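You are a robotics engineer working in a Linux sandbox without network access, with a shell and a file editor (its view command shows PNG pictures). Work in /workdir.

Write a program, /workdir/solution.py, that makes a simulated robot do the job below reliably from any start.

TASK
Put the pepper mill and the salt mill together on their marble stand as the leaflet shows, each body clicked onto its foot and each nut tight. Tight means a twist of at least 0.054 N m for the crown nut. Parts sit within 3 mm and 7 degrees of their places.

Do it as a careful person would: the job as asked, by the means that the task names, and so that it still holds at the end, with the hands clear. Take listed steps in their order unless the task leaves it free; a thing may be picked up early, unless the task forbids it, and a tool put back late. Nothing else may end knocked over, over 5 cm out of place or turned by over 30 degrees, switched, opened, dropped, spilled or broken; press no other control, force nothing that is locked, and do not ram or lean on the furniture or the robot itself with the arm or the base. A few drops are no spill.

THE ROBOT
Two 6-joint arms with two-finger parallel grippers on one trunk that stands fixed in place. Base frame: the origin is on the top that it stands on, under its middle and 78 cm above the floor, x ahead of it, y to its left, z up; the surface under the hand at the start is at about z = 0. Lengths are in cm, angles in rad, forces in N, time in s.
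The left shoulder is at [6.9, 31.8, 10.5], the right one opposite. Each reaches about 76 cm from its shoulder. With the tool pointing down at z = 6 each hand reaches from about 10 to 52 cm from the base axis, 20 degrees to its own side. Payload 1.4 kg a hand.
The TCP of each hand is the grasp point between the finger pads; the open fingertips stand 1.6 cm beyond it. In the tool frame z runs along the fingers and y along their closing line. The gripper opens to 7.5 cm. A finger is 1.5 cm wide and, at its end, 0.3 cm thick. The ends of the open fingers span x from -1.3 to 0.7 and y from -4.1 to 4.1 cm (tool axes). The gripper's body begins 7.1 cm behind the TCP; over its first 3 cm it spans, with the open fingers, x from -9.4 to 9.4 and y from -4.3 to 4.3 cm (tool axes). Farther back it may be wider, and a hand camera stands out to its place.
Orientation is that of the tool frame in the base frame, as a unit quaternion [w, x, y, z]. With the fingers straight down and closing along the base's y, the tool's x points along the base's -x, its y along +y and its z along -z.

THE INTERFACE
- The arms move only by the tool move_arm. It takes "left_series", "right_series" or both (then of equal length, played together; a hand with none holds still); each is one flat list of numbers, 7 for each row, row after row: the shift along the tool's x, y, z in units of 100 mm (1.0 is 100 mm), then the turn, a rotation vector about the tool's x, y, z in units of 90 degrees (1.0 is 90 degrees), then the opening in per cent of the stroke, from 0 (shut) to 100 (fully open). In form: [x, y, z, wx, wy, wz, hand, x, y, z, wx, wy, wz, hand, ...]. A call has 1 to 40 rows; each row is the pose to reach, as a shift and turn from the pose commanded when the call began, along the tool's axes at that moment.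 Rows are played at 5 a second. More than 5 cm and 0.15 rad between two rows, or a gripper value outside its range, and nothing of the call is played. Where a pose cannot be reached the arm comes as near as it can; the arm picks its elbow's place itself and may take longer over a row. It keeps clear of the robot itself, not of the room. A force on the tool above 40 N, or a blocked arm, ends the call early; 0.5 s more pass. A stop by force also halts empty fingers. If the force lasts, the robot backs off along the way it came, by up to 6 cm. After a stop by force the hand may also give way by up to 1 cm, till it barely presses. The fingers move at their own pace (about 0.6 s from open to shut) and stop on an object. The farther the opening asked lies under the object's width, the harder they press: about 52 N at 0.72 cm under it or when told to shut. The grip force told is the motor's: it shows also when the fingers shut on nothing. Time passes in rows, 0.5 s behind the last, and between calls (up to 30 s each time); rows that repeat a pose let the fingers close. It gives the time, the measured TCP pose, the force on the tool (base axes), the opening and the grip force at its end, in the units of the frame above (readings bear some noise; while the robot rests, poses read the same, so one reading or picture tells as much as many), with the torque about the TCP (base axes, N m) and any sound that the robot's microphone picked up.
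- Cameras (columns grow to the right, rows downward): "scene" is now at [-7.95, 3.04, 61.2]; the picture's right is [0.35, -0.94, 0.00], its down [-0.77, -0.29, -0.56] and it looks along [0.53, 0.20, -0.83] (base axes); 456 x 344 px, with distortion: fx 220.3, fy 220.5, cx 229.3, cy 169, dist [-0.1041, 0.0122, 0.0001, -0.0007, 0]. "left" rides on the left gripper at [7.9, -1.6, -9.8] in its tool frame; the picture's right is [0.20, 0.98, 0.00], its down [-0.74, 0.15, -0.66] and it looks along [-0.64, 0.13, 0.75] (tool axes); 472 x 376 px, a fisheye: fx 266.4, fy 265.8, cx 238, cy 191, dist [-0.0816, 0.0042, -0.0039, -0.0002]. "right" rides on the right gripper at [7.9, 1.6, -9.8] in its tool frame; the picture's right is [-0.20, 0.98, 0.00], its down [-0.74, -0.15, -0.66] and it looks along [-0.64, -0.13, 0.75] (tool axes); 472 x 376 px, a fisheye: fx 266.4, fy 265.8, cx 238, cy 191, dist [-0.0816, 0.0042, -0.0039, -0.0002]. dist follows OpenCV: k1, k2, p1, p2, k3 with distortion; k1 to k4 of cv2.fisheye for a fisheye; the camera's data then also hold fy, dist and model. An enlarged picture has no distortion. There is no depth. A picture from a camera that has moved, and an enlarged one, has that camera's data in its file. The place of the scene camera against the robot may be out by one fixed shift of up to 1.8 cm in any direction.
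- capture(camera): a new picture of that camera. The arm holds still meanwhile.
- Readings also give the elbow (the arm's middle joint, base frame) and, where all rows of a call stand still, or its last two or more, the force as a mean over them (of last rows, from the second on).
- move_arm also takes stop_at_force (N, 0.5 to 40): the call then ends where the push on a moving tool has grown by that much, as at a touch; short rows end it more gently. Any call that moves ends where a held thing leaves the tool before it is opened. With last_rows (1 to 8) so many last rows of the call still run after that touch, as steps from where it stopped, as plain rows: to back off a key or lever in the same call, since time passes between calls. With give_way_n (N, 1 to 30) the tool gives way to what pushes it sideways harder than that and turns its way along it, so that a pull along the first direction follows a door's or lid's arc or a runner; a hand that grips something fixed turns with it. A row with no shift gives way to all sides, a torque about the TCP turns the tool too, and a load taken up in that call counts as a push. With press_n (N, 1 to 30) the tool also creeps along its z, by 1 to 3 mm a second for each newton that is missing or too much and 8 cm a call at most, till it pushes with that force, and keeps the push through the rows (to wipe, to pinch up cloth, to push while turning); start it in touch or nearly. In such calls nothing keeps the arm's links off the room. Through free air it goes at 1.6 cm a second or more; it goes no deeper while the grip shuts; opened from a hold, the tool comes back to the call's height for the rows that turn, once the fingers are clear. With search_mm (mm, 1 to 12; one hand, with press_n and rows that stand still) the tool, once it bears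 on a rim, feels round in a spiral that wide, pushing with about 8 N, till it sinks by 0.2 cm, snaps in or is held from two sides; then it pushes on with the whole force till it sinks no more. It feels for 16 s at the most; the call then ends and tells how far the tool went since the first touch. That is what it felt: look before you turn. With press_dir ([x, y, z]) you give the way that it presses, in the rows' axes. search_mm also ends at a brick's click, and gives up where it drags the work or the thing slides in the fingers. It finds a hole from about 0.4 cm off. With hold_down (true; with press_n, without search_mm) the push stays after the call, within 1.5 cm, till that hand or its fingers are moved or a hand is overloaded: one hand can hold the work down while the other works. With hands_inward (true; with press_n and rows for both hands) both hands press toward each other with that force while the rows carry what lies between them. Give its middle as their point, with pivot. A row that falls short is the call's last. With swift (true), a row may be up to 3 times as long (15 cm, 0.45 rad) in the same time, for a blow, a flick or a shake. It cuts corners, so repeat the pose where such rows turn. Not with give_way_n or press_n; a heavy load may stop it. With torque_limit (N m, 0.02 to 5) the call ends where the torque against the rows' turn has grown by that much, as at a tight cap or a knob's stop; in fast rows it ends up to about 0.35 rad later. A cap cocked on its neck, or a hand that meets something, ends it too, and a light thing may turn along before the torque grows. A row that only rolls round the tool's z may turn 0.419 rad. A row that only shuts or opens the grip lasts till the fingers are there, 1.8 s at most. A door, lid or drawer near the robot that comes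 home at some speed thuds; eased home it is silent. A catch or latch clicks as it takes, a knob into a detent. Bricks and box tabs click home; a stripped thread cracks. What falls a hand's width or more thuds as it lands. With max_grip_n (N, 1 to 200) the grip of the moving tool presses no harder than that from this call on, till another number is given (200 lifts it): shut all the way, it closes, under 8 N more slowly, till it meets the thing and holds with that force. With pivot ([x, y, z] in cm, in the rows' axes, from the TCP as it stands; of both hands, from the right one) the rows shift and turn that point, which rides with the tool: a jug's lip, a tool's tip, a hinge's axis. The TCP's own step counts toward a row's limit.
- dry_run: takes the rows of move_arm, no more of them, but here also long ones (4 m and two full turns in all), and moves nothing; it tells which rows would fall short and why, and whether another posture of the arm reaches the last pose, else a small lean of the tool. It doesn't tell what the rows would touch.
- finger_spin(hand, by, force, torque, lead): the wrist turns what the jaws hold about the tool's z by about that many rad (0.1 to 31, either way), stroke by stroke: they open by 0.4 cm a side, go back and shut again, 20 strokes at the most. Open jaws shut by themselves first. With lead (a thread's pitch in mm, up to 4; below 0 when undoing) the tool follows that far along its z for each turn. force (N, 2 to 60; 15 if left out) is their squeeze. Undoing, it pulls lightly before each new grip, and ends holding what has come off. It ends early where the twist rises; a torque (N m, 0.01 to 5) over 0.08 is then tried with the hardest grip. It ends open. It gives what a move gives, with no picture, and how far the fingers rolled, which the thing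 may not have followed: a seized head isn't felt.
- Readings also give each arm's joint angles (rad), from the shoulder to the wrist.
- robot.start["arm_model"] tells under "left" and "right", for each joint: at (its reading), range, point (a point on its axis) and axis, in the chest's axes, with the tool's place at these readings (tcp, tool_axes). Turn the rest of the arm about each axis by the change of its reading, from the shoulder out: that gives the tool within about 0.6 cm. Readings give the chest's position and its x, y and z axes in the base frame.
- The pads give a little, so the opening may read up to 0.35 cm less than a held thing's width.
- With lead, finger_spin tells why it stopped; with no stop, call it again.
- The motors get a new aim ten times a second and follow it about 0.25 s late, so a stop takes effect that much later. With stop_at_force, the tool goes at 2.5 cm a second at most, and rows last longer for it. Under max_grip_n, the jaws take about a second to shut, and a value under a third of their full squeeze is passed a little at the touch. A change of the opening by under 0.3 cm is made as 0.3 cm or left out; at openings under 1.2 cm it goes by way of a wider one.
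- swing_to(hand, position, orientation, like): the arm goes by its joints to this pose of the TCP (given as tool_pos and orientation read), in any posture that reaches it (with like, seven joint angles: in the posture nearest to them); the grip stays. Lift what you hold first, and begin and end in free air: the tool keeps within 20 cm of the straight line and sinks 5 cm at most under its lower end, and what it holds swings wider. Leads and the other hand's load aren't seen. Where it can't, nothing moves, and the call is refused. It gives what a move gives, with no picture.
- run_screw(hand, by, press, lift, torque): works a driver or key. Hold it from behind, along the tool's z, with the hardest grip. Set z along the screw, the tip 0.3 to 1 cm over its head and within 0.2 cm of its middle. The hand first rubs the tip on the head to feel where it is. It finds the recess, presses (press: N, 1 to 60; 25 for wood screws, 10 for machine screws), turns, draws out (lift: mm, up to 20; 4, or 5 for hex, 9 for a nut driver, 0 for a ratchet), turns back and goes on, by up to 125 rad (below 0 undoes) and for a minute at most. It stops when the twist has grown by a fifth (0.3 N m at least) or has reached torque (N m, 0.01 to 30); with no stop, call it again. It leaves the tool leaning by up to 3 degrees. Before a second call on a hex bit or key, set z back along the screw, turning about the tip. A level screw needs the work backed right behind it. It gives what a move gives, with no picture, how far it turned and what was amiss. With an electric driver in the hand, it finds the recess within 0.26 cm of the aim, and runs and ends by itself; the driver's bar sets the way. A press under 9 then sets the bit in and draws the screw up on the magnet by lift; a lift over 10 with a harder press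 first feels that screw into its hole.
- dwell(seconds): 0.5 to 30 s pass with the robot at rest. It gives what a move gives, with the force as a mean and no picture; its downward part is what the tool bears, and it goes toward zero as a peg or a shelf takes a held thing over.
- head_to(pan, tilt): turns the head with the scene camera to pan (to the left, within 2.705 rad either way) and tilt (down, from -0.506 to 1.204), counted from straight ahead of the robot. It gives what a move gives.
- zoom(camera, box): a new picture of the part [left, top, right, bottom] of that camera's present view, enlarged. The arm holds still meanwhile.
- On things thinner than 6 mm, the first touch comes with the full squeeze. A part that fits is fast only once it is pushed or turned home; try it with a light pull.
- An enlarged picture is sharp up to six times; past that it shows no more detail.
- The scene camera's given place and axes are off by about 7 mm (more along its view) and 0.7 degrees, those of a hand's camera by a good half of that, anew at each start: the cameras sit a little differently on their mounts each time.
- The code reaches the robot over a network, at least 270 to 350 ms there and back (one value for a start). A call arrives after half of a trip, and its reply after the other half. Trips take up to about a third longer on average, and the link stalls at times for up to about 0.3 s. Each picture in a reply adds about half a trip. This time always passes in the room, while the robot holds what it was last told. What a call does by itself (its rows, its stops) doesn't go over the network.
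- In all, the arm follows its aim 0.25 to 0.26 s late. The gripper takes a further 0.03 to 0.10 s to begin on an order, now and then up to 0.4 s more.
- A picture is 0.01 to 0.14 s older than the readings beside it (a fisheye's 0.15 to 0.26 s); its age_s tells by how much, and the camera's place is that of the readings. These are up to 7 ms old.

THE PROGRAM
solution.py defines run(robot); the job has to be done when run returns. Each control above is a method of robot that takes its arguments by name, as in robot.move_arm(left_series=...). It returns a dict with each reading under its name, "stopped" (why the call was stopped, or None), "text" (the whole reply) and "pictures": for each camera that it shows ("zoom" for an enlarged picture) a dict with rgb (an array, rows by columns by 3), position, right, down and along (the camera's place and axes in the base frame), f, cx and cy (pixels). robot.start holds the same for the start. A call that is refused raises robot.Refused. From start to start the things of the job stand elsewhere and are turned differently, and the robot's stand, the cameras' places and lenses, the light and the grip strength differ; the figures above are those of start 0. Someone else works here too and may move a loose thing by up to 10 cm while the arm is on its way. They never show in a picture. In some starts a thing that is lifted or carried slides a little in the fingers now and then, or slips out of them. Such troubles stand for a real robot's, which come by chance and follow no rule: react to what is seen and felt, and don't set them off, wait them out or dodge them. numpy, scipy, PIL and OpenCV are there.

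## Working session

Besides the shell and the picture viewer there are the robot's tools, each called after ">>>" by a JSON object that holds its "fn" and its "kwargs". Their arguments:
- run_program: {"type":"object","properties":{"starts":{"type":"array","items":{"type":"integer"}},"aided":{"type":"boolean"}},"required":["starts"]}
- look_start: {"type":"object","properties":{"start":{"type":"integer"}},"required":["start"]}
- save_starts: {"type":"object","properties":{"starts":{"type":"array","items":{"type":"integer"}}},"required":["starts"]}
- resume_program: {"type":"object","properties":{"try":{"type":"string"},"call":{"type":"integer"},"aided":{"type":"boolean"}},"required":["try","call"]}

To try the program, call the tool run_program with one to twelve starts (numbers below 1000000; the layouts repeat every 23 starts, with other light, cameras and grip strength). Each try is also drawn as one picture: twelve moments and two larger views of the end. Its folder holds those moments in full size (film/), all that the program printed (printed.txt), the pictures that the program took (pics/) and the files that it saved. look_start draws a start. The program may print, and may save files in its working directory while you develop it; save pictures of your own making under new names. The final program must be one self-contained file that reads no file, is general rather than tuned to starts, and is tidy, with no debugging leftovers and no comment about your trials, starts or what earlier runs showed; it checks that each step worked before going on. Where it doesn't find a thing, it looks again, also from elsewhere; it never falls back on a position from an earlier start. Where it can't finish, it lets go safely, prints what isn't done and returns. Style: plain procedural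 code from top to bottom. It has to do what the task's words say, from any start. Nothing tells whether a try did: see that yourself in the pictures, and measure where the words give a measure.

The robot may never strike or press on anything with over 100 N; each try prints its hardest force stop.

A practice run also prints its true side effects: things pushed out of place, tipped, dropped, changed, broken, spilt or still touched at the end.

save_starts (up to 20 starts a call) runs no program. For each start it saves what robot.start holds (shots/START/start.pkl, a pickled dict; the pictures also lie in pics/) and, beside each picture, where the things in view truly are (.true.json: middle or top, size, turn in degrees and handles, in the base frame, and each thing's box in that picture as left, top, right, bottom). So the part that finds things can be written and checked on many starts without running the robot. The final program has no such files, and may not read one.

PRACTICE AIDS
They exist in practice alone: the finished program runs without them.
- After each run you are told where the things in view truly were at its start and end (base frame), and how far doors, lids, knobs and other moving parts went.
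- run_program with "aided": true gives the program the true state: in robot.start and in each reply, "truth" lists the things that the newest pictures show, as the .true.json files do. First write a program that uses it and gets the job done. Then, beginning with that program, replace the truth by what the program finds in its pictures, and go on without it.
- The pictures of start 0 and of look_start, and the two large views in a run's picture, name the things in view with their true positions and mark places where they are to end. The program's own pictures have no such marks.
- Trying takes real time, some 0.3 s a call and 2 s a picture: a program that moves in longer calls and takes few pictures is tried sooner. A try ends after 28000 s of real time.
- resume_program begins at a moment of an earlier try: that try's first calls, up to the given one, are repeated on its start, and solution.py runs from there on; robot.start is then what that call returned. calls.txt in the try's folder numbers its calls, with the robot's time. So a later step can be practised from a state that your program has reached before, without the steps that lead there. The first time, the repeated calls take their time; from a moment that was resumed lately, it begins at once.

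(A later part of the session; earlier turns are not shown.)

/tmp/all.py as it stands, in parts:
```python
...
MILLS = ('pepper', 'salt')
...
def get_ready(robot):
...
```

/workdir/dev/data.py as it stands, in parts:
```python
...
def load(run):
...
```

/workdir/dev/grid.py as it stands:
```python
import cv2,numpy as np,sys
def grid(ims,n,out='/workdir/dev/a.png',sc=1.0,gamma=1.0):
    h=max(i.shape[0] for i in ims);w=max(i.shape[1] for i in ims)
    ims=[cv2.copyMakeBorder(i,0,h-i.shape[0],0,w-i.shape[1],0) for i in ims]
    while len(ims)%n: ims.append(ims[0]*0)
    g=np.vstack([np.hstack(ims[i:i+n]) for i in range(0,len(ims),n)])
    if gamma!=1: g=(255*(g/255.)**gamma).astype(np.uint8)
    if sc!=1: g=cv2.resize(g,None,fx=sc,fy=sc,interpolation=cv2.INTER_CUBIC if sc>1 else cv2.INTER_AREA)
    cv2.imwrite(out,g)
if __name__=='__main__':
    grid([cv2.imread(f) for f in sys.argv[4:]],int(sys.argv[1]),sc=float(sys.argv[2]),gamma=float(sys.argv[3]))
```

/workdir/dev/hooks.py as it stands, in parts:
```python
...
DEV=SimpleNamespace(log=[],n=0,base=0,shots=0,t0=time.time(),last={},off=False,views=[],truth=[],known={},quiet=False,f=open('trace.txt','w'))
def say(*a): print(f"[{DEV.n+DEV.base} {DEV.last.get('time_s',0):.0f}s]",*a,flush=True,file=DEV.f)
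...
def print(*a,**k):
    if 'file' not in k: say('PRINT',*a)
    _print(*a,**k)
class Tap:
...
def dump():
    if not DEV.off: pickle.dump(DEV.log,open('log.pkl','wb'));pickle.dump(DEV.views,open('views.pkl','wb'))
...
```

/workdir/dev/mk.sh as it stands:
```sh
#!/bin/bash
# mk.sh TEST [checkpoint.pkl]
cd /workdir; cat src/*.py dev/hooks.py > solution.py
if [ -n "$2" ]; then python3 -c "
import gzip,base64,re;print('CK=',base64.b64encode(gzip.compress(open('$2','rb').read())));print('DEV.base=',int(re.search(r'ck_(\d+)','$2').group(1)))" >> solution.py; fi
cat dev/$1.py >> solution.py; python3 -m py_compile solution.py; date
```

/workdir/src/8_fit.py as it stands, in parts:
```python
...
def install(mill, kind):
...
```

```bash
cd /workdir; cat src/1_*.py src/2_*.py; ls src
```

```text
"""Assemble the pepper mill and the salt mill on their marble stand with the left arm.

The arm is calibrated against the stand, every part is found by matching its outline in
the hand camera's pictures, and each one is steered onto its mill by sight.
Lengths are in cm, angles in rad.
"""
from types import SimpleNamespace

import cv2
import numpy as np
from scipy.spatial import ConvexHull
from scipy.spatial.transform import Rotation

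UP = np.array([0.0, 0.0, 1.0])
DEG = np.pi / 180

# Sections of the turned parts as (radius, height), anticlockwise.
PROFILE = {
    'foot': [(.65, 0), (2.49, 0), (2.49, 1.3), (1.99, 1.3), (1.99, 1.77), (1.88, 1.9), (1.75, 1.9),
             (1.68, 1.8), (1.68, .4), (.65, .4)],
    'shaft': [(0, 1.2), (1.11, 1.2), (1.13, 1.48), (.7, 2.71), (.3, 2.71), (.3, 12.72),
              (.28, 12.72), (.28, 13.89), (.18, 14), (0, 14)],
    'ring': [(1.2, 0), (1.5, 0), (1.6, .09), (1.6, 2.51), (1.5, 2.6), (1.3, 2.6), (1.2, 2.49)],
    'spring': [(.49, 0), (.56, 0), (.59, .07), (.59, 2.73), (.56, 2.8), (.49, 2.8), (.46, 2.73), (.46, .07)],
    'body': [(2.05, 0), (2.51, 0), (2.51, 1), (2.47, 1.14), (2.5, 1.6), (2.46, 2.52), (2.19, 4), (2.08, 5.22),
             (2.22, 6.28), (2.43, 7.43), (2.38, 7.9), (2.29, 8.2), (1.79, 8.2), (1.65, 1)],
    'head': [(.35, 0), (1.5, 0), (1.57, .48), (2.06, .59), (2.44, 1.08), (2.54, 1.67), (2.42, 2.27),
             (2.05, 2.83), (1.31, 3.22), (.35, 3.3)],
    'nut': [(0, 0), (.84, 0), (.84, 1.02), (.74, 1.33), (.39, 1.53), (0, 1.6)],
    'cone': [(0, 1.2), (1.11, 1.2), (1.13, 1.48), (.7, 2.71), (0, 2.71)],
    'holder': [(.6, 0), (1.5, 0), (1.5, 1.15), (1.42, 1.25), (.6, 1.25)],
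    'rim': [(2.66, 0), (2.88, 0), (2.88, .4), (2.66, .4)],
}
PROFILE = {kind: np.array(points, float) for kind, points in PROFILE.items()}

# The stand's frame lies in the middle of its top, with the labels at -x and pepper at +y.
STAND_HALF = (4.59, 9.0)
STAND_THICK = 2.0
SEAT_Y = {'pepper': 4.8, 'salt': -4.8}
LABEL_X, LABEL_HALF = -3.77, (0.64, 2.66)
BLOCK_THICK = 3.6

# Sections of a finger in the tool frame: z, x from, x to, inner face, outer face.
FINGER = np.array([(1.6, .68, -.03, 0, .3), (.6, .78, -.81, -.05, .39), (-.6, .81, -1.84, -.02, .57),
                   (-2, .9, -3.14, .07, .92), (-4, 1.05, -4.9, .18, 1.64), (-6, 1.11, -7.65, .2, 2.45)])
FULL_OPENING = 7.5
TIP = np.array([0.33, 0, 1.6])

MILLS = ('pepper', 'salt')
WOODEN = ('body', 'foot', 'head')

S = SimpleNamespace()


class Trouble(Exception):
    """A step could not be done."""


# ---------------------------------------------------------------- geometry

def unit(v):
    return v / (np.linalg.norm(v, axis=-1, keepdims=True) + 1e-12)


def rot(vector):
    return cv2.Rodrigues(np.asarray(vector, float))[0]


def rotvec(R):
    return Rotation.from_matrix(R).as_rotvec()


def squared_up(R):
    U, _, V = np.linalg.svd(R)
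    return U @ V


def swing(a, b):
    """The smallest rotation that takes direction a to direction b."""
    axis = np.cross(a, b)
    return rot(unit(axis) * np.arctan2(np.linalg.norm(axis), a @ b))


def tool_axes(heading, tilt):
    """Fingers down, their tips leaning by tilt toward heading; the camera is behind them."""
    return rot(UP * heading) @ rot([0, -tilt, 0]) @ np.diag([-1.0, 1.0, -1.0])


def thing(kind, pos, R=None, **more):
    return SimpleNamespace(kind=kind, pos=np.array(pos, float), R=np.eye(3) if R is None else R, **more)


def copy(item, **changes):
    return SimpleNamespace(**{**vars(item), **changes})


def name(part):
    return f'the {part.mill} {part.kind}'


def height(kind):
    return PROFILE[kind][:, 1].max()


def radius(kind):
    return PROFILE[kind][:, 0].max()


def on_axis(part, h):
    return part.pos + h * part.R[:, 2]


def lean(part):
    return np.arccos(np.clip(part.R[2, 2], -1, 1))


def lying(part):
    return lean(part) > 60 * DEG


def core(part):
    """The middle of a part; of a shaft, the middle of its cone."""
    return on_axis(part, 2 if part.kind == 'shaft' else height(part.kind) / 2)


def turned_about(part, pivot, turn):
    return copy(part, pos=pivot + rot(turn) @ (part.pos - pivot), R=rot(turn) @ part.R)


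def yaw_of(item):
    return np.arctan2(item.R[1, 0], item.R[0, 0])


def flat_distance(a, b):
    return np.linalg.norm((np.asarray(a) - b)[..., :2], axis=-1)


def seat(mill):
    return S.stand.pos + SEAT_Y[mill] * S.stand.R[:, 1]


def board_z():
    return S.stand.pos[2] - STAND_THICK


def finger_corners(width, side, grown=0.0):
    """Corners of one finger's sections in the tool frame."""
    return np.array([[(x, side * (width / 2 + y), z + grown)
                      for x, y in ((x0 + grown, y0 - grown), (x0 + grown, y1 + grown),
                                   (x1 - grown, y1 + grown), (x1 - grown, y0 - grown))]
                     for z, x0, x1, y0, y1 in FINGER])


def box(xs, ys, zs):
    return np.array([(x, y, z) for x in xs for y in ys for z in zs], float)


def hand_pieces(width):
    """Corners of the hand's convex pieces in the tool frame: fingers, palm, wrist, camera stalk, camera."""
    pieces = []
    for side in (1, -1):
        corners = finger_corners(width, side, 0.04)
        pieces += [corners[:3].reshape(-1, 3), corners[2:].reshape(-1, 3)]
    stalk = np.vstack([box([-1.5], (-1.9, -.6), (-13, -14.2)), box([8], (-2.1, -.9), (-10.3, -11.5))])
    return pieces + [box((-9.5, 1.1), (-4.6, 4.6), (-6.3, -10.5)), box((-7.5, -1.3), (-3.1, 3.1), (-10.5, -19)),
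                     stalk, box((7.2, 10.2), (-3, 0), (-8.6, -12.2))]


def half_spaces(corners):
    return np.unique(ConvexHull(corners).equations.round(4), axis=0)


# ---------------------------------------------------------------- the arm

JOINTS = [0, 1, 3, 4, 5, 6]
# A joint stays put until its aim is this far away; the elbow also droops a little.
FRICTION = np.array([.0075, .015, .0195, .017, .014, .017])
DROOP = np.array([0, 0, .003, 0, 0, 0])
STIFFNESS = np.array([80, 80, 80, 10, 10, 10])
# Spread of the arm's unknown errors: joint zeros, sag per N m, tool shift and turn, base tilt.
ERROR_SPREAD = np.array([.008, .007, .009, .035, .035, .05, .0008, .0012, .0012, .004,
                         .05, .05, .05, .008, .008, .008, .002, .004])
LINK_WEIGHT = np.array([14.4, 9.6, 4.6, 3.9, 6.9])


def learn_arm(start):
    model = start['arm_model']['left']
    chest_axes = np.array(start['chest axes'], float).T
    chest = np.array(start['chest position'], float)
    S.arm = SimpleNamespace(
        points=np.array(model['point'])[JOINTS] @ chest_axes.T + chest,
        axes=unit(np.array(model['axis'])[JOINTS] @ chest_axes.T),
        at=np.array(model['at'])[JOINTS], limits=np.array(model['range'])[JOINTS],
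        tcp=chest_axes @ model['tcp'] + chest, R=squared_up(chest_axes @ np.array(model['tool_axes']).T))
    S.errors = np.zeros(len(ERROR_SPREAD))
    S.drift = np.zeros(3)
    S.opening = FULL_OPENING
    take_reading(start)
    S.aim = S.q.copy()


def chain(q):
    """Tool place, tool axes, joint points and joint axes of an arm without errors."""
    R, shift, points, axes = np.eye(3), np.zeros(3), [], []
    for point, axis, turn in zip(S.arm.points, S.arm.axes, q - S.arm.at):
        points.append(R @ point + shift)
        axes.append(R @ axis)
        R = R @ rot(axis * turn)
        shift = points[-1] - R @ point
    return R @ S.arm.tcp + shift, R @ S.arm.R, np.array(points), np.array(axes)


def jacobian(q, point=None):
    P, _, points, axes = chain(q)
    return np.vstack([np.cross(axes, (P if point is None else point) - points).T, axes.T])


def tool_pose(q=None, errors=None):
    """Where the tool truly is at these joint readings. The drift is the error last seen near by."""
    q = S.q if q is None else q
    errors = S.errors if errors is None else errors
    _, R, points, axes = chain(q)
    middles = np.vstack([(points[1:4] + points[2:5]) / 2, points[5], points[5] + 4 * R[:, 2]])
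    bent = q + errors[:6]
    for j in range(1, 5):
        arm = LINK_WEIGHT[j - 1:] @ (middles[j - 1:] - points[j]) / 100
        bent[j] += errors[5 + j] * (axes[j, 1] * arm[0] - axes[j, 0] * arm[1])
    P, R = chain(bent)[:2]
    level, base = rot([errors[16], errors[17], 0]), S.arm.points[0]
    return level @ (P + R @ errors[10:13] - base) + base + S.drift, level @ R @ rot(errors[13:16])


def joints_for(P, R, near, pose_of=tool_pose):
    """Joint readings that put the tool at this pose, or None if there are none near by."""
    q = near.copy()
    for _ in range(25):
        p, r = pose_of(q)[:2]
        miss = np.r_[P - p, rotvec(R @ r.T)]
        if np.abs(miss * [1, 1, 1, 10, 10, 10]).max() < 0.003:
            return q
        step = np.linalg.lstsq(jacobian(q), miss, rcond=1e-5)[0]
        q = q + step * min(1, 0.5 / np.abs(step).max())
    return None


def joint_room(q):
    """How far a posture is from the joints' limits and from bringing the hand camera against the upper arm."""
    if q is None:
        return -1.0
    P, R, points, _ = chain(q)
    camera, upper = P + R @ [8.7, -1.5, -10.4] - points[1], points[2] - points[1]
    gap = np.linalg.norm(camera - np.clip(camera @ upper / (upper @ upper), 0, 1) * upper)
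    return min((q - S.arm.limits[:, 0]).min(), (S.arm.limits[:, 1] - q).min(), (gap - 6.6) / 25)


def posture_for(P, R):
    """Joint readings for a pose, from the ordinary elbow-up posture."""
    out = P - 15 * R[:, 2] - S.arm.points[0]
    return joints_for(P, R, np.array([np.arctan2(out[1], out[0]) * S.arm.axes[0, 2], -0.1, 1.8, 1.0, 1.57, 0]))


def take_reading(reply):
    """Keep a reply; the finer position reading sharpens the rounded joint angles."""
    q = np.array(reply['left_joint angles'])[JOINTS]
    J = jacobian(q)[:3]
    miss = np.array(reply['left_tool_pos']) - chain(q)[0]
    S.q = q + J.T @ np.linalg.solve(J @ J.T + 100 * np.eye(3), miss)
    S.width, S.squeeze = reply['left_gripper_width'], reply['left_grip_force']
    S.force, S.torque = reply['left_wrist_force'], reply['left_wrist_torque']
    if S.held and ('snap' in reply['text'] or 'click' in reply['text']):
        S.held.clicked = True


def reset_aim():
    """Tell the arm to stay where it is, so that its aim is known again."""
    P, R = chain(S.q)[:2]
    x, y, z, w = Rotation.from_matrix(R).as_quat()
    S.aim = S.q.copy()
    take_reading(S.robot.swing_to(hand='left', position=P.tolist(), orientation=[w, x, y, z]))


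def play(aims, openings=None, **options):
    """Send joint aims as rows. Returns what the robot told meanwhile."""
    steps, rows, (P0, R0) = [], [], chain(S.aim)[:2]
    for last, aim, opening in zip([S.aim] + aims, aims, openings or [S.opening] * len(aims)):
        motion = jacobian(aim) @ (aim - last)
        count = int(max(np.linalg.norm(motion[:3]) / 4.7, np.linalg.norm(motion[3:]) / 0.142)) + 1
        steps += [(between, opening) for between in np.linspace(last, aim, count + 1)[1:]]
    for aim, opening in steps[:40]:
        P, R = chain(aim)[:2]
        rows += [*(R0.T @ (P - P0) / 10), *(rotvec(R0.T @ R) / (90 * DEG)), 100 * opening / FULL_OPENING]
    reply = S.robot.move_arm(left_series=[float(v) for v in rows], **options)
    S.aim, S.opening, told = aim.copy(), opening, reply['text']
    take_reading(reply)
    fell_short = 'out of reach' in told
    if reply['stopped'] or fell_short:
        reset_aim()
    if S.held and not gripped(S.held):
        lost, S.held = S.held, None
        carried(lost)
        raise Trouble(f'{name(lost)} has slipped out of the fingers')
    if reply['stopped'] and (S.held or 'left the tool' not in told):
        raise Trouble(f"the arm was stopped: {reply['stopped']}")
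    if fell_short and np.linalg.norm(chain(S.q)[0] - P) > 2:
        raise Trouble('a pose is out of reach')
    if steps[40:] and not reply['stopped']:
        told += play(*map(list, zip(*steps[40:])), **options)
    return told


def aims_along(postures):
    """Aims that lead each joint by its friction, so that it follows these postures."""
    lead = np.clip((S.aim - S.q + DROOP) / FRICTION, -1, 1)
    aims, last = [], S.q
    for q in postures:
        lead = np.clip(lead + (q - last) / 0.001, -1, 1)
        aims.append(np.clip(q + lead * FRICTION - DROOP, S.arm.limits[:, 0] + 0.012, S.arm.limits[:, 1] - 0.012))
        last = q
    return aims


def eased(shift, turn, step, turn_step=0.115):
    """Shares of a way, one for each row, that start and end gently."""
    count = int(np.ceil(1.5 * max(np.linalg.norm(shift) / step, np.linalg.norm(turn) / turn_step))) + 1
    u = np.arange(1, count + 1) / count
    return u * u * (3 - 2 * u)


def postures_along(q, poses, step, about=np.zeros(3), turn_step=0.115):
    """Postures from q through the poses, such that the point `about` (tool frame) moves in straight lines."""
    (P0, R0), postures = tool_pose(q), []
    for P1, R1 in poses:
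        a, b, turn = P0 + R0 @ about, P1 + R1 @ about, rotvec(R1 @ R0.T)
        for u in eased(P1 - P0, turn, step, turn_step):
            R = rot(turn * u) @ R0
            q = joints_for(a + u * (b - a) - R @ about, R, q)
            if joint_room(q) < -0.03:
                raise Trouble('a pose is out of reach')
            postures.append(q)
        P0, R0 = P1, R1
    return postures


def postures_between(a, b):
    """Postures on the way that the joints take most simply, which curves round the arm's base."""
    motion = jacobian((a + b) / 2) @ (b - a)
    return [a + u * (b - a) for u in eased(motion[:3], motion[3:], 3.5, 0.14)]


def reachable_posture(P, R):
    q = posture_for(P, R)
    if joint_room(q) < -0.03:
        raise Trouble('a pose is out of reach')
    return q


def move(*poses, step=3.0):
    play(aims_along(postures_along(S.q, poses, step)))


def glide(P, R):
    """Go from one pose high over the table to another."""
    play(aims_along(postures_between(S.q, reachable_posture(P, R))))


def set_jaws(opening, **options):
    """Open or shut the jaws with the joints resting in the middle of their friction."""
    rest = S.q - DROOP
    play([rest] * 3, [S.opening, opening, opening], **options)
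    for _ in range(3):
        if abs(S.width - opening) < 0.3 or (S.width > opening and S.squeeze > 2):
            break
        play([rest] * 2)


1_base.py
2_arm.py
3_sight.py
4_survey.py
5_parts.py
6_moves.py
7_pick.py
8_fit.py
```

```bash
cd /workdir; cat > dev/mont.py <<'E'
"""mont.py RUN FROM TO COLS SIZE [hand|scene]"""
import sys,glob,json,cv2,numpy as np
run,a,b,cols,size=sys.argv[1],*map(int,sys.argv[2:6]);which=sys.argv[6] if len(sys.argv)>6 else ''
ims=[]
for f in sorted(glob.glob(f'/workdir/runs/{run}/pics/*_zoom.png')):
    n=int(f.split('/')[-1].split('_')[0])
    if not a<=n<=b: continue
    j=json.load(open(f[:-3]+'json'));scene=j['position'][2]>55 and j['position'][0]<0
    if which=='hand' and scene or which=='scene' and not scene: continue
    im=cv2.imread(f);s=size/max(im.shape[:2]);im=cv2.resize(im,None,fx=s,fy=s,interpolation=cv2.INTER_AREA)
    c=np.zeros((int(size*.8),size,3),np.uint8);c[:im.shape[0],:im.shape[1]]=im[:c.shape[0]]
    cv2.putText(c,str(n),(3,16),0,.55,(0,255,255),2);ims.append(c)
while len(ims)%cols: ims.append(ims[0]*0)
cv2.imwrite('/workdir/dev/a.png',np.vstack([np.hstack(ims[i:i+cols]) for i in range(0,len(ims),cols)]))
E
python3 dev/mont.py 031_start81 263 365 7 230 hand
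```

```text
(no output)
```

View /workdir/dev/a.png

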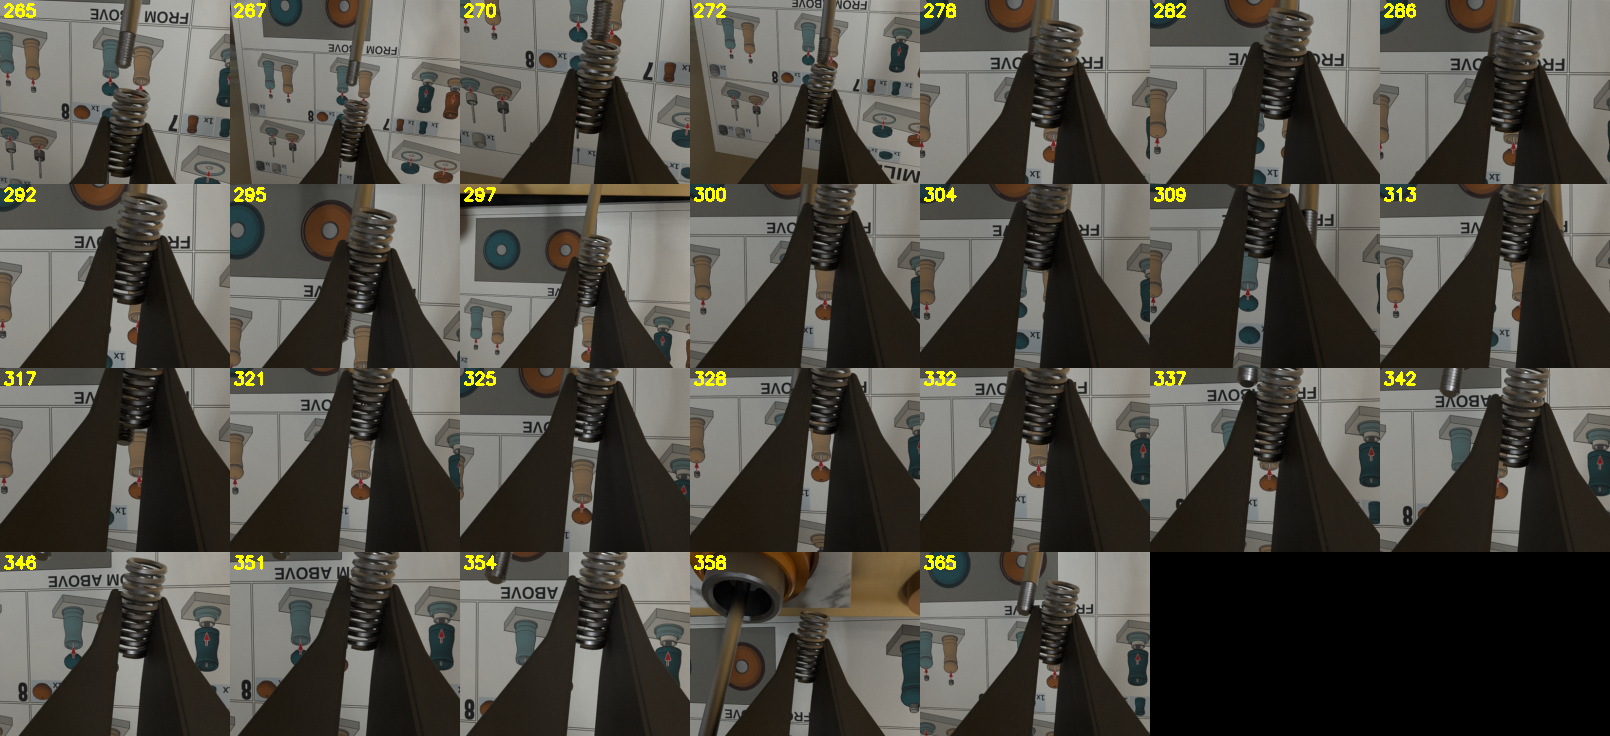

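```bash
cd /workdir; cat dev/t_all.py; echo ----; cat dev/t_spr.py; echo ----; cat dev/lib.py; echo; python3 dev/mont.py 031_start81 263 365 7 230 scene
```

```text
_run=run
def run(robot):
    try:
        if 'CK' in globals():
            tap=Tap(robot);restore(tap,CK)
            globals()['get_ready']=lambda r:None
            _i=install
            globals()['install']=lambda m,k:None if (m,k) in S.parts and S.parts[m,k].fitted else _i(m,k)
            _run(tap)
        else: _run(Tap(robot))
    except Exception: say(traceback.format_exc());raise
    finally: say('real',round(time.time()-DEV.t0),'cpu',round(time.process_time()));dump()
----

def run(robot):
    tap=Tap(robot)
    try:
        get_ready(tap)
        rng=np.random.default_rng(int(robot.start['pictures']['scene']['rgb'].sum())%100000+11)
        _put=put_on;_so=single_out
        def limited(mill,kind,attempt):
            if attempt>3: raise KeyError('giveup')
            return _so(mill,kind,attempt)
        def topple(part):
            P,R=tool_pose();cloud=obstacles()
            for _ in range(300):
                a=rng.uniform(0,6.3);R1=rot(np.array([np.cos(a),np.sin(a),0])*rng.uniform(55,70)*DEG)@R
                X=np.r_[P[:2]+rng.uniform([-2,-22],[14,6]),board_z()+radius(part.kind)+2.]
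                P1=X-R1@TIP
                if beyond_area(X)<-2 and in_the_open(X) and joint_room(posture_for(P1,R1))>.1 and clearance([(P1,R1)],S.width+1,cloud,part)>.7:
                    travel(P1,R1);break
            S.held=None;set_jaws(min(S.width+1.4,7.5));say('TOPPLED')
            draw_back(False)
        mill='pepper'
        install(mill,'foot');install(mill,'shaft')
        for m in MILLS:
            p=S.parts[m,'spring'];pick(p,ways_to_grip(p));topple(p);S.parts.pop((m,'spring'))
        globals()['single_out']=limited
        try: install(mill,'spring');say('DONE')
        except (Trouble,KeyError) as t: print('FAILED',repr(t))
        draw_back(False)
    except Exception: say(traceback.format_exc());raise
    finally: say('real',round(time.time()-DEV.t0),'cpu',round(time.process_time()));dump()
----
import sys,glob,pickle,numpy as np,cv2,copy as pycopy
from types import SimpleNamespace as NS
exec(compile(''.join(open(f).read() for f in sorted(glob.glob('/workdir/src/*.py'))),'src','exec'),globals())
from grid import grid as montage
np.set_printoptions(precision=2,suppress=True,linewidth=200)
def wake(c):
    c=pycopy.copy(c)
    if hasattr(c,'jpg'): c.rgb=cv2.imdecode(c.jpg,1)
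    c.image=cv2.GaussianBlur(np.sqrt(c.rgb.astype(np.float32)/255+.02),(0,0),.7);c.fields={};return c
def views(run): return pickle.load(open(glob.glob(f'/workdir/runs/{run}')[0]+'/views.pkl','rb'))
def draw(cam,items,others=(),text='',size=440,around=None,dots=True):
    lo=np.zeros(2);span=cam.size.max()
    if around is not None:
        X,r=around;span=2*r*cam.focal[0]/np.linalg.norm(X-cam.pos);lo=project(cam,X)-span/2
    k=size/span;M=np.array([[k,0,-k*lo[0]],[0,k,-k*lo[1]]])
    im=cv2.warpAffine(np.ascontiguousarray((255*(cam.rgb[:,:,::-1]/255.)**0.75).astype(np.uint8)),M,(size,size),flags=cv2.INTER_CUBIC)
    for it,col in zip(items,[(0,255,0),(255,0,255),(0,255,255),(255,255,0),(0,0,255)]*9):
        if not dots: break
        for u,v in np.round((project(cam,outline(cam,it,list(items)+list(others))[:,:3])-lo)*k).astype(int):
            if 0<=u<size and 0<=v<size: im[v:v+2,u:u+2]=col
    cv2.putText(im,text,(4,16),0,0.5,(0,0,255),1);return im
```

View /workdir/dev/a.png

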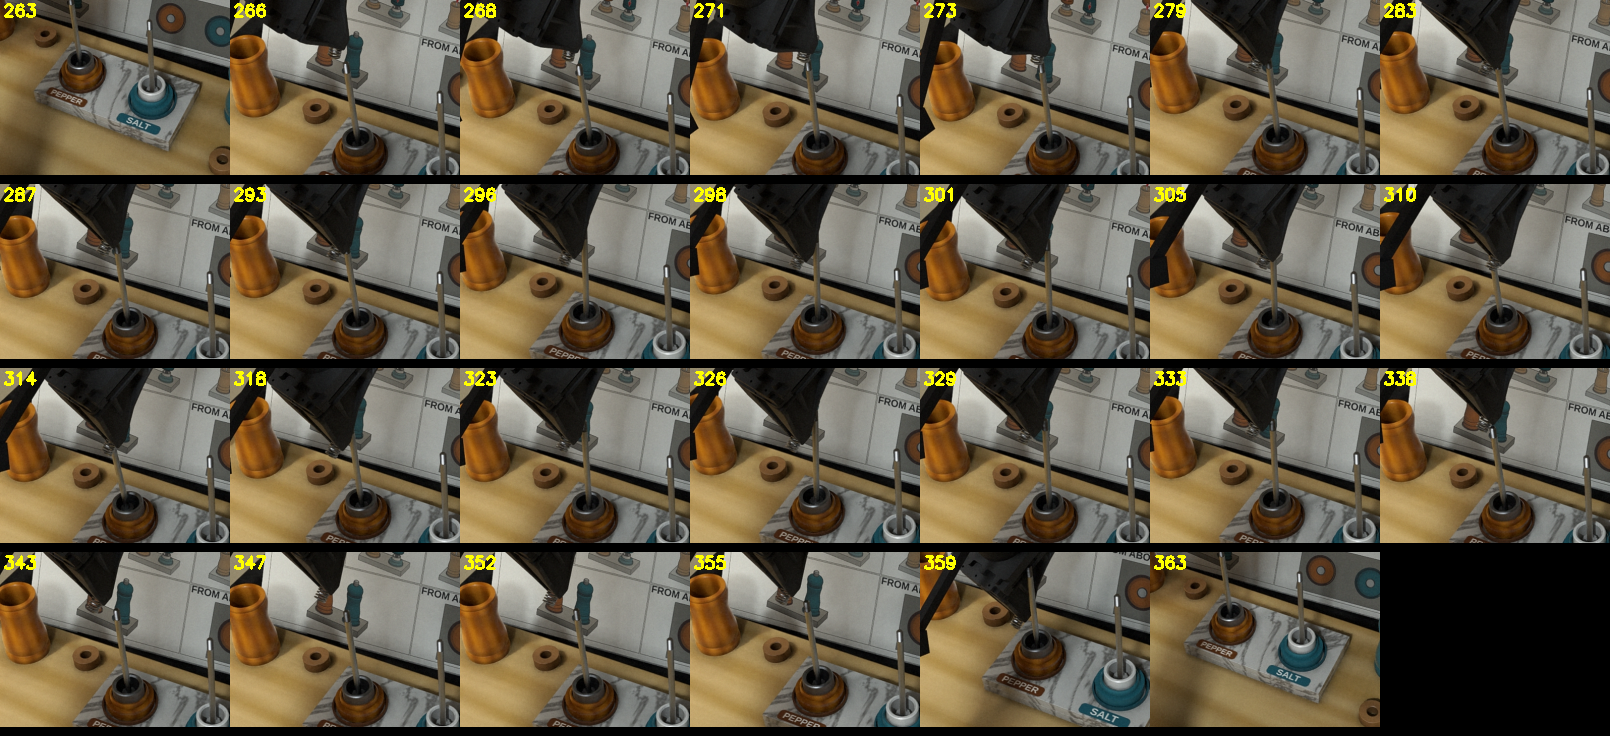

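```bash
cd /workdir; cat src/3_sight.py
```

```text
# ---------------------------------------------------------------- pictures

def camera_of(picture):
    image = np.sqrt(picture['rgb'].astype(np.float32) / 255 + 0.02)
    return SimpleNamespace(
        pos=np.array(picture['position'], float),
        R=squared_up(np.c_[picture['right'], picture['down'], picture['along']]),
        focal=np.array([picture['f'], picture.get('fy', picture['f'])]),
        centre=np.array([picture['cx'], picture['cy']]), size=np.array(image.shape[1::-1]),
        model=picture.get('model'), dist=picture.get('dist'),
        rgb=picture['rgb'], image=cv2.GaussianBlur(image, (0, 0), 0.7), fields={}, blinds=[])


def project(cam, X):
    v = (X - cam.pos) @ cam.R
    xy = v[..., :2] / np.maximum(v[..., 2:], 1e-3)
    if cam.model:
        r = np.linalg.norm(xy, axis=-1, keepdims=True) + 1e-9
        bent = np.arctan(r) if cam.model == 'fisheye' else r
        xy = xy * bent / r * (1 + cam.dist[0] * bent ** 2 + cam.dist[1] * bent ** 4)
    return xy * cam.focal + cam.centre


def in_frame(cam, pixels, border=3):
    return ((pixels > border) & (pixels < cam.size - 1 - border)).all(-1)


def ray_axes(cam, point):
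    """The camera's axes, turned to look straight at a point."""
    return swing(cam.R[:, 2], unit(point - cam.pos)) @ cam.R


def hand_camera_pose(q=None, errors=None):
    P, R = tool_pose(q, errors)
    return P + R @ S.mount.pos, R @ S.mount.R


def blinds_for(camera):
    """Half-spaces, in a camera's frame, of the convex pieces of the arm that hide things from it."""
    lens, (P, R) = S.lens[camera], tool_pose()
    pieces = [piece @ R.T + P for piece in hand_pieces(S.width)]
    if camera == 'left':
        pieces = pieces[:5]
    else:
        joints, cube = chain(S.q)[2][1:], box(*[(-3.2, 3.2)] * 3)
        pieces += [np.vstack([a + cube, b + cube]) for a, b in zip(joints, joints[1:])]
    return [half_spaces((piece - lens.pos) @ lens.R) for piece in pieces]


def look(points, margin, camera='left'):
    """An enlarged picture that shows these points with a margin (cm) round them."""
    lens = S.lens[camera]
    if camera == 'left':
        lens.pos, lens.R = hand_camera_pose()
    points = np.atleast_2d(points)
    pixels = project(lens, points)
    border = margin * lens.focal[0] / np.linalg.norm(points - lens.pos, axis=1)[:, None]
    low, high = (pixels - border).min(0), (pixels + border).max(0)
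    shape = lens.size if camera == 'scene' else np.full(2, lens.size[1])
    half = shape / 2 * np.clip(((high - low) / shape).max(), 1 / 6.5, 0.99)
    middle = np.clip((low + high) / 2, half, lens.size - half)
    reply = S.robot.zoom(camera=camera, box=[int(v) for v in np.r_[middle - half, middle + half]])
    cam = camera_of(reply['pictures']['zoom'])
    cam.pos, cam.R, cam.blinds = lens.pos.copy(), lens.R.copy(), blinds_for(camera)
    return cam


def hues(cam):
    """The picture without its brightness, which takes out shadows and the marble's veins."""
    logs = np.log(cam.image)
    return copy(cam, image=0.8 * (logs - logs.mean(2, keepdims=True)), fields={})


def sample(image, pixels):
    pixels = pixels.astype(np.float32)
    return cv2.remap(image, pixels[..., 0], pixels[..., 1], cv2.INTER_LINEAR, borderMode=cv2.BORDER_REPLICATE)


# ---------------------------------------------------------------- outlines

def line(a, b, step):
    """Points along a straight edge, each with its direction and how far it may be smoothed."""
    a, b = np.array(a, float), np.array(b, float)
    count = int(np.ceil(np.linalg.norm(b - a) / step))
    u = (np.arange(count)[:, None] + 0.5) / count
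    return np.c_[a + u * (b - a), np.tile(unit(b - a), (count, 1)), np.full(count, 0.26)]


def arc(r, z, angle):
    """Edge points on a level circle round the axis."""
    c, s = np.cos(angle), np.sin(angle)
    return np.c_[r * c, r * s, z + 0 * c, -s, c, 0 * c, 0 * c]


def turned_outline(profile, eye, step):
    """Silhouette and sharp rims of a turned part, in its own frame."""
    far, bearing = np.hypot(eye[0], eye[1]), np.arctan2(eye[1], eye[0])
    sides = np.roll(profile, -1, 0) - profile
    normals = unit(np.c_[sides[:, 1], -sides[:, 0]])
    edges = []
    for i, (r, z) in enumerate(profile):
        count = int(2 * np.pi * r / step)
        angle = (np.arange(count) + 0.5) * 2 * np.pi / max(count, 1)
        before, after = (n[0] * (far * np.cos(angle) - r) + n[1] * (eye[2] - z) > 0 for n in normals[[i - 1, i]])
        sharp = normals[i - 1] @ normals[i] < 0.6
        edges.append(arc(r, z, angle[(before ^ after) | (before & after & sharp)] + bearing))
        if normals[i, 0] > 0.01:
            grazing = (r - normals[i, 1] * (eye[2] - z) / normals[i, 0]) / far
            if abs(grazing) < 1:
                r1, z1 = profile[i] + sides[i]
                for a in bearing + np.arccos(grazing) * np.array([1, -1]):
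                    c, s = np.cos(a), np.sin(a)
                    edges.append(line((r * c, r * s, z), (r1 * c, r1 * s, z1), step))
    return np.vstack(edges)


def spring_outline(eye, step, coils, held):
    """A spring's edges. With coils, also their run over its near side and, marked -1, their absence below it.

    The upper end of a held spring is left out, for it is easily mistaken for a coil.
    """
    edges = turned_outline(PROFILE['spring'], eye, 0.08 if coils else step)
    if not coils:
        return edges[edges[:, 2] < (2.5 if held else 3)]
    angle = np.arctan2(eye[1], eye[0]) + np.linspace(-1.15, 1.15, 7)
    runs = [arc(radius('spring'), z, angle) for z in np.linspace(0.05, height('spring') - 0.05, 24)]
    gaps = [arc(radius('spring'), z, angle) - np.eye(7)[6] for z in np.linspace(-0.1, -0.3, 6)]
    return np.vstack([edges] + runs + gaps)


def stand_outline(eye, step):
    (hx, hy), (lx, ly), edges = STAND_HALF, LABEL_HALF, []
    for side, y in zip((1, -1), SEAT_Y.values()):
        z = -STAND_THICK * (side * eye[0] > hx)
        edges.append(line((side * hx, -hy, z), (side * hx, hy, z), step))
        z = -STAND_THICK * (side * eye[1] > hy)
        edges.append(line((-hx, side * hy, z), (hx, side * hy, z), step))
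        for k in (1, -1):
            edges.append(line((LABEL_X + k * lx, y - ly + .5, 0), (LABEL_X + k * lx, y + ly - .5, 0), step))
            edges.append(line((LABEL_X - .2, y + k * ly, 0), (LABEL_X + .2, y + k * ly, 0), step))
        angle = np.arange(0, 2 * np.pi, step / radius('rim'))
        near = np.cos(angle) * eye[0] + np.sin(angle) * (eye[1] - y) > 0
        for r, raised in ((PROFILE['rim'][0, 0], near), (radius('rim'), ~near)):
            edges.append(arc(r, height('rim') * raised, angle) + y * np.eye(7)[1])
    return np.vstack(edges)


def fingers_outline(width, eye, step):
    edges = []
    for side in (1, -1):
        corners = finger_corners(width, side)
        for level, (a, b) in enumerate(zip(corners[:-2], corners[1:-1])):
            normals = np.cross(np.roll(a, -1, 0) - a, b - a)
            normals *= np.sign(((a - a.mean(0)) * normals).sum(1))[:, None]
            facing = ((eye - a) * normals).sum(1) > 0
            edges += [line(a[k], b[k], step) for k in range(4) if facing[k] != facing[k - 1]]
            edges += [line(a[k], a[(k + 1) % 4], step / 2) for k in range(4) if facing[k] and level == 0]
    return np.vstack(edges)


def hidden_by_turned(part, X, eye):
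    """Which points a turned part hides from the eye."""
    start, way = (X - part.pos) @ part.R, unit(eye - X) @ part.R
    a = PROFILE[part.kind] - [0.015, 0]
    side = np.roll(a, -1, 0) - a
    rise = np.where(np.abs(side[:, 1]) < 1e-3, 1e-3, side[:, 1])
    slope = side[:, 0] / rise
    r0, dr = a[:, 0] + slope * (start[:, 2:] - a[:, 1]), slope * way[:, 2:]
    A = (way[:, :2] ** 2).sum(1, keepdims=True) - dr ** 2
    B = (way[:, :2] * start[:, :2]).sum(1, keepdims=True) - r0 * dr
    disc = B ** 2 - A * ((start[:, :2] ** 2).sum(1, keepdims=True) - r0 ** 2)
    hidden = np.zeros(len(X), bool)
    for sign in (1, -1):
        t = (-B + sign * np.sqrt(np.maximum(disc, 0))) / (A + 1e-12)
        u = (start[:, 2:] + t * way[:, 2:] - a[:, 1]) / rise
        hidden |= ((disc > 0) & (t > 0.08) & (u >= 0) & (u <= 1)).any(1)
    return hidden


def hidden_by_hand(cam, X):
    V, hidden = (X - cam.pos) @ cam.R, np.zeros(len(X), bool)
    for planes in cam.blinds:
        away = V @ planes[:, :3].T
        t = -planes[:, 3] / (away + 1e-12)
        hidden |= np.where(away < 0, t, 0).max(1).clip(0) < np.where(away >= 0, t, 1).min(1).clip(None, 1)
    return hidden


def outline(cam, item, others=(), spacing=4.0, clipped=True, coils=False):
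    """Rows of (point, direction, smoothing length) for the edges of a thing that the camera sees."""
    eye = (cam.pos - item.pos) @ item.R
    step = spacing * np.linalg.norm(eye) / cam.focal[0]
    if item.kind == 'stand':
        edges = stand_outline(eye, step)
    elif item.kind == 'fingers':
        edges = fingers_outline(item.width, eye, step)
    elif item.kind == 'spring':
        edges = spring_outline(eye, step, coils, getattr(item, 'held', False))
    else:
        edges = turned_outline(PROFILE[item.kind], eye, step)
    edges = np.c_[edges[:, :3] @ item.R.T + item.pos, edges[:, 3:6] @ item.R.T, edges[:, 6]]
    if clipped:
        edges = edges[in_frame(cam, project(cam, edges[:, :3]))]
        if item.kind != 'fingers':
            edges = edges[~hidden_by_hand(cam, edges[:, :3])]
    sight = unit(on_axis(item, 1) - cam.pos)
    for other in [item] + [o for o in others if o is not item]:
        if other.kind in PROFILE and (item.kind == 'stand' or np.linalg.norm(
                np.cross(on_axis(other, height(other.kind) / 2) - cam.pos, sight)) < 5 + height(other.kind) + (
                height(item.kind) if item.kind in PROFILE else 0)):
            edges = edges[~hidden_by_turned(other, edges[:, :3], cam.pos)]
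    return edges


def in_picture(cam, edges):
    """Pixels of edge points and the unit normals of the edges there."""
    pixels = project(cam, edges[:, :3])
    along = unit(project(cam, edges[:, :3] + 0.01 * edges[:, 3:6]) - pixels)
    return pixels, np.c_[-along[:, 1], along[:, 0]]


# ---------------------------------------------------------------- matching

def edge_field(cam, blur):
    """Direction of the edges at this scale as a doubled angle, fading out where they are faint."""
    blur = 1.4 ** np.round(np.log(max(blur, 1.0)) / np.log(1.4))
    if blur not in cam.fields:
        soft = cv2.GaussianBlur(cam.image, (0, 0), blur) * (blur * 2.5 / 8)
        gx, gy = cv2.Sobel(soft, -1, 1, 0), cv2.Sobel(soft, -1, 0, 1)
        xx, xy, yy = (gx * gx).sum(2), (gx * gy).sum(2), (gy * gy).sum(2)
        cam.fields[blur] = (np.dstack([xx - yy, 2 * xy]) / (xx + yy + 0.05 ** 2)[..., None]).astype(np.float32)
    return cam.fields[blur]


def match(cam, edges, shifts, grain):
    """How well the edges agree with the picture for each shift; grain is the shifts' spacing."""
    if len(edges) < 8:
        return np.zeros(len(shifts))
    edges = edges[np.linspace(0, len(edges) - 1, min(len(edges), 160)).astype(int)]
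    nx, ny = in_picture(cam, edges)[1].T
    field = edge_field(cam, 0.4 * grain * cam.focal[0] / np.linalg.norm(edges[:, :3].mean(0) - cam.pos))
    pixels = project(cam, edges[None, :, :3] + shifts[:, None])
    found = sample(field, pixels)
    agree = np.maximum(found[..., 0] * (nx * nx - ny * ny) + found[..., 1] * 2 * nx * ny, 0) ** 2
    return (agree * in_frame(cam, pixels) * np.where(edges[:, 6] < 0, -1, 1)).mean(1)


def grid(reach, grain, depth=0.0, layer=1.0):
    """Points of a level grid, or of several such layers."""
    u, w = (np.arange(-round(span / step), round(span / step) + 1) * step
            for span, step in ((reach, grain), (depth, layer)))
    return np.stack(np.meshgrid(u, u, w), -1).reshape(-1, 3)


def best_shift(cams, items, others, reach, axes, depth=0.0):
    """The shift at which the items' outlines match best, and how well they do.

    It is sought within `reach` along the first two axes and within `depth` along the third.
    """
    others = items + [o for o in others if not any(o is item for item in items)]
    outlines = [np.vstack([outline(cam, item, others, 2.5, coils=True) for item in items]) for cam in cams]
    weights = np.array([min(len(edges), 60) for edges in outlines]) + 1e-6
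    shift, grain, layer = np.zeros(3), max(reach / 12, 0.05), max(depth / 6, 0.1)
    for steps in (grid(reach, grain, depth, layer), grid(1.4 * grain, grain / 3, min(depth, 2 * layer), layer / 3)):
        shifts = shift + steps
        scores = weights @ [match(cam, edges, shifts @ axes.T, grain) for cam, edges in zip(cams, outlines)]
        scores *= 1 - 0.1 * ((shifts / [reach, reach, depth + 1e-6]) ** 2).sum(1)
        shift, grain = shifts[scores.argmax()], grain / 3
    return axes @ shift, scores.max() / weights.sum()


def snap(cams, item, others, reach, axes=np.eye(3), depth=0.0):
    shift, score = best_shift(cams, [item], others, reach, axes, depth)
    item.pos = item.pos + shift
    return score


def nearest_edges(cam, edges, width):
    """For each edge point: the offset along its normal to a strong edge near by, and its strength."""
    pixels, normals = in_picture(cam, edges)
    span = np.maximum(3, edges[:, 6] * cam.focal[0] / np.linalg.norm(edges[:, :3] - cam.pos, axis=1))
    along = normals[:, ::-1] * [1, -1] * span[:, None]
    steps = np.arange(-width - 1, width + 1.01, 0.5)
    across = pixels[:, None] + steps[:, None] * normals[:, None]
    strip = sum(sample(cam.image, across + k * along[:, None]) for k in np.arange(-3, 4) / 7) / 7
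    slope = np.linalg.norm(strip[:, 2:] - strip[:, :-2], axis=2)
    left, middle, right = slope[:, :-2], slope[:, 1:-1], slope[:, 2:]
    merit = ((middle > left) & (middle >= right)) * np.minimum(middle, 0.1) * np.exp(-1.4 * (steps[2:-2] / width) ** 2)
    best = np.arange(len(edges)), merit.argmax(1)
    curve = np.minimum(left[best] - 2 * middle[best] + right[best], -1e-6)
    offset = steps[2:-2][best[1]] + np.clip(0.25 * (left[best] - right[best]) / curve, -0.5, 0.5)
    return normals, offset, np.clip(middle[best] / 0.03, 0, 1) * (merit[best] > 0)


def slack(movers, about, shift=0.0, turn=0.0, axes=np.eye(3)):
    """How far things or cameras may be, together, from their supposed pose: along and about the axes."""
    basis = np.zeros((6, 6))
    basis[:3, :3], basis[3:, 3:] = axes * shift, axes * turn
    return movers, np.array(about), basis


def refine(cams, items, slacks, others=(), widths=(0.25, 0.15, 0.1, 0.05, 0.03)):
    """Move what has slack until the outlines of the items lie on picture edges, sought within the widths.

    Each item gets `support`, the share of its outline that is confirmed. Returns the first slack's covariance.
    """
    others = list(items) + [o for o in others if not any(o is item for item in items)]
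    spent = np.zeros(6 * len(slacks))
    for reach in widths:
        found = [np.zeros((0, len(spent) + 4))]
        for cam in cams:
            width = np.clip(reach * cam.focal[0] / np.linalg.norm(items[0].pos - cam.pos), 2.5, 14)
            for number, item in enumerate(items):
                edges = outline(cam, item, others, 4.0 if cam is cams[0] else 2.0)
                if not len(edges):
                    continue
                normals, offset, strength = nearest_edges(cam, edges, width)
                X = edges[:, :3]
                pull = np.stack([((project(cam, X + 1e-3 * e) - project(cam, X)) * normals).sum(1) / 1e-3
                                 for e in np.eye(3)], 1)
                found.append(np.column_stack(
                    [sum((mover is item) - (mover is cam) for mover in movers)
                     * np.c_[pull, np.cross(X - about, pull)] @ basis for movers, about, basis in slacks]
                    + [offset, strength, np.tile([max(0.8, 0.35 * width), number], (len(X), 1))]))
        found, change = np.vstack(found), np.zeros(len(spent))
        J, (offset, strength, scale, owner) = found[:, :-4], found[:, -4:].T
        for _ in range(8):
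            weight = strength / (1 + ((offset - J @ change) / scale) ** 2) ** 2 / (3 * scale) ** 2
            information = J.T @ (J * weight[:, None]) + np.eye(len(spent))
            change = np.linalg.solve(information, J.T @ (weight * offset) - spent)
        spent += change
        for (movers, about, basis), amounts in zip(slacks, change.reshape(-1, 6)):
            shift, turn = (basis @ amounts)[:3], rot((basis @ amounts)[3:])
            for mover in movers:
                mover.pos, mover.R = about + turn @ (mover.pos - about) + shift, turn @ mover.R
    confirmed = strength * (np.abs(offset - J @ change) < 1.8 * scale)
    for number, item in enumerate(items):
        item.support = confirmed[owner == number].sum() / max((owner == number).sum(), 20)
    basis = slacks[0][2]
    return basis @ np.linalg.inv(information)[:6, :6] @ basis.T
```

```bash
cd /workdir; cat > dev/t_tospr.py <<'E'

def run(robot):
    tap=Tap(robot)
    try:
        get_ready(tap)
        _put=put_on;count={}
        def put(part):
            count[part.mill,part.kind]=count.get((part.mill,part.kind),0)+1
            if count[part.mill,part.kind]>2: raise KeyError('giveup')
            return _put(part)
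        globals()['put_on']=put
        try:
            for kind in ('foot','shaft','ring','spring'):
                for mill in MILLS: install(mill,kind)
            say('DONE')
        except (Trouble,KeyError) as t: print('FAILED',repr(t))
    except Exception: say(traceback.format_exc());raise
    finally: say('real',round(time.time()-DEV.t0),'cpu',round(time.process_time()));dump()
E
dev/mk.sh t_tospr
```

```text
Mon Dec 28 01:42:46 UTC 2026
```

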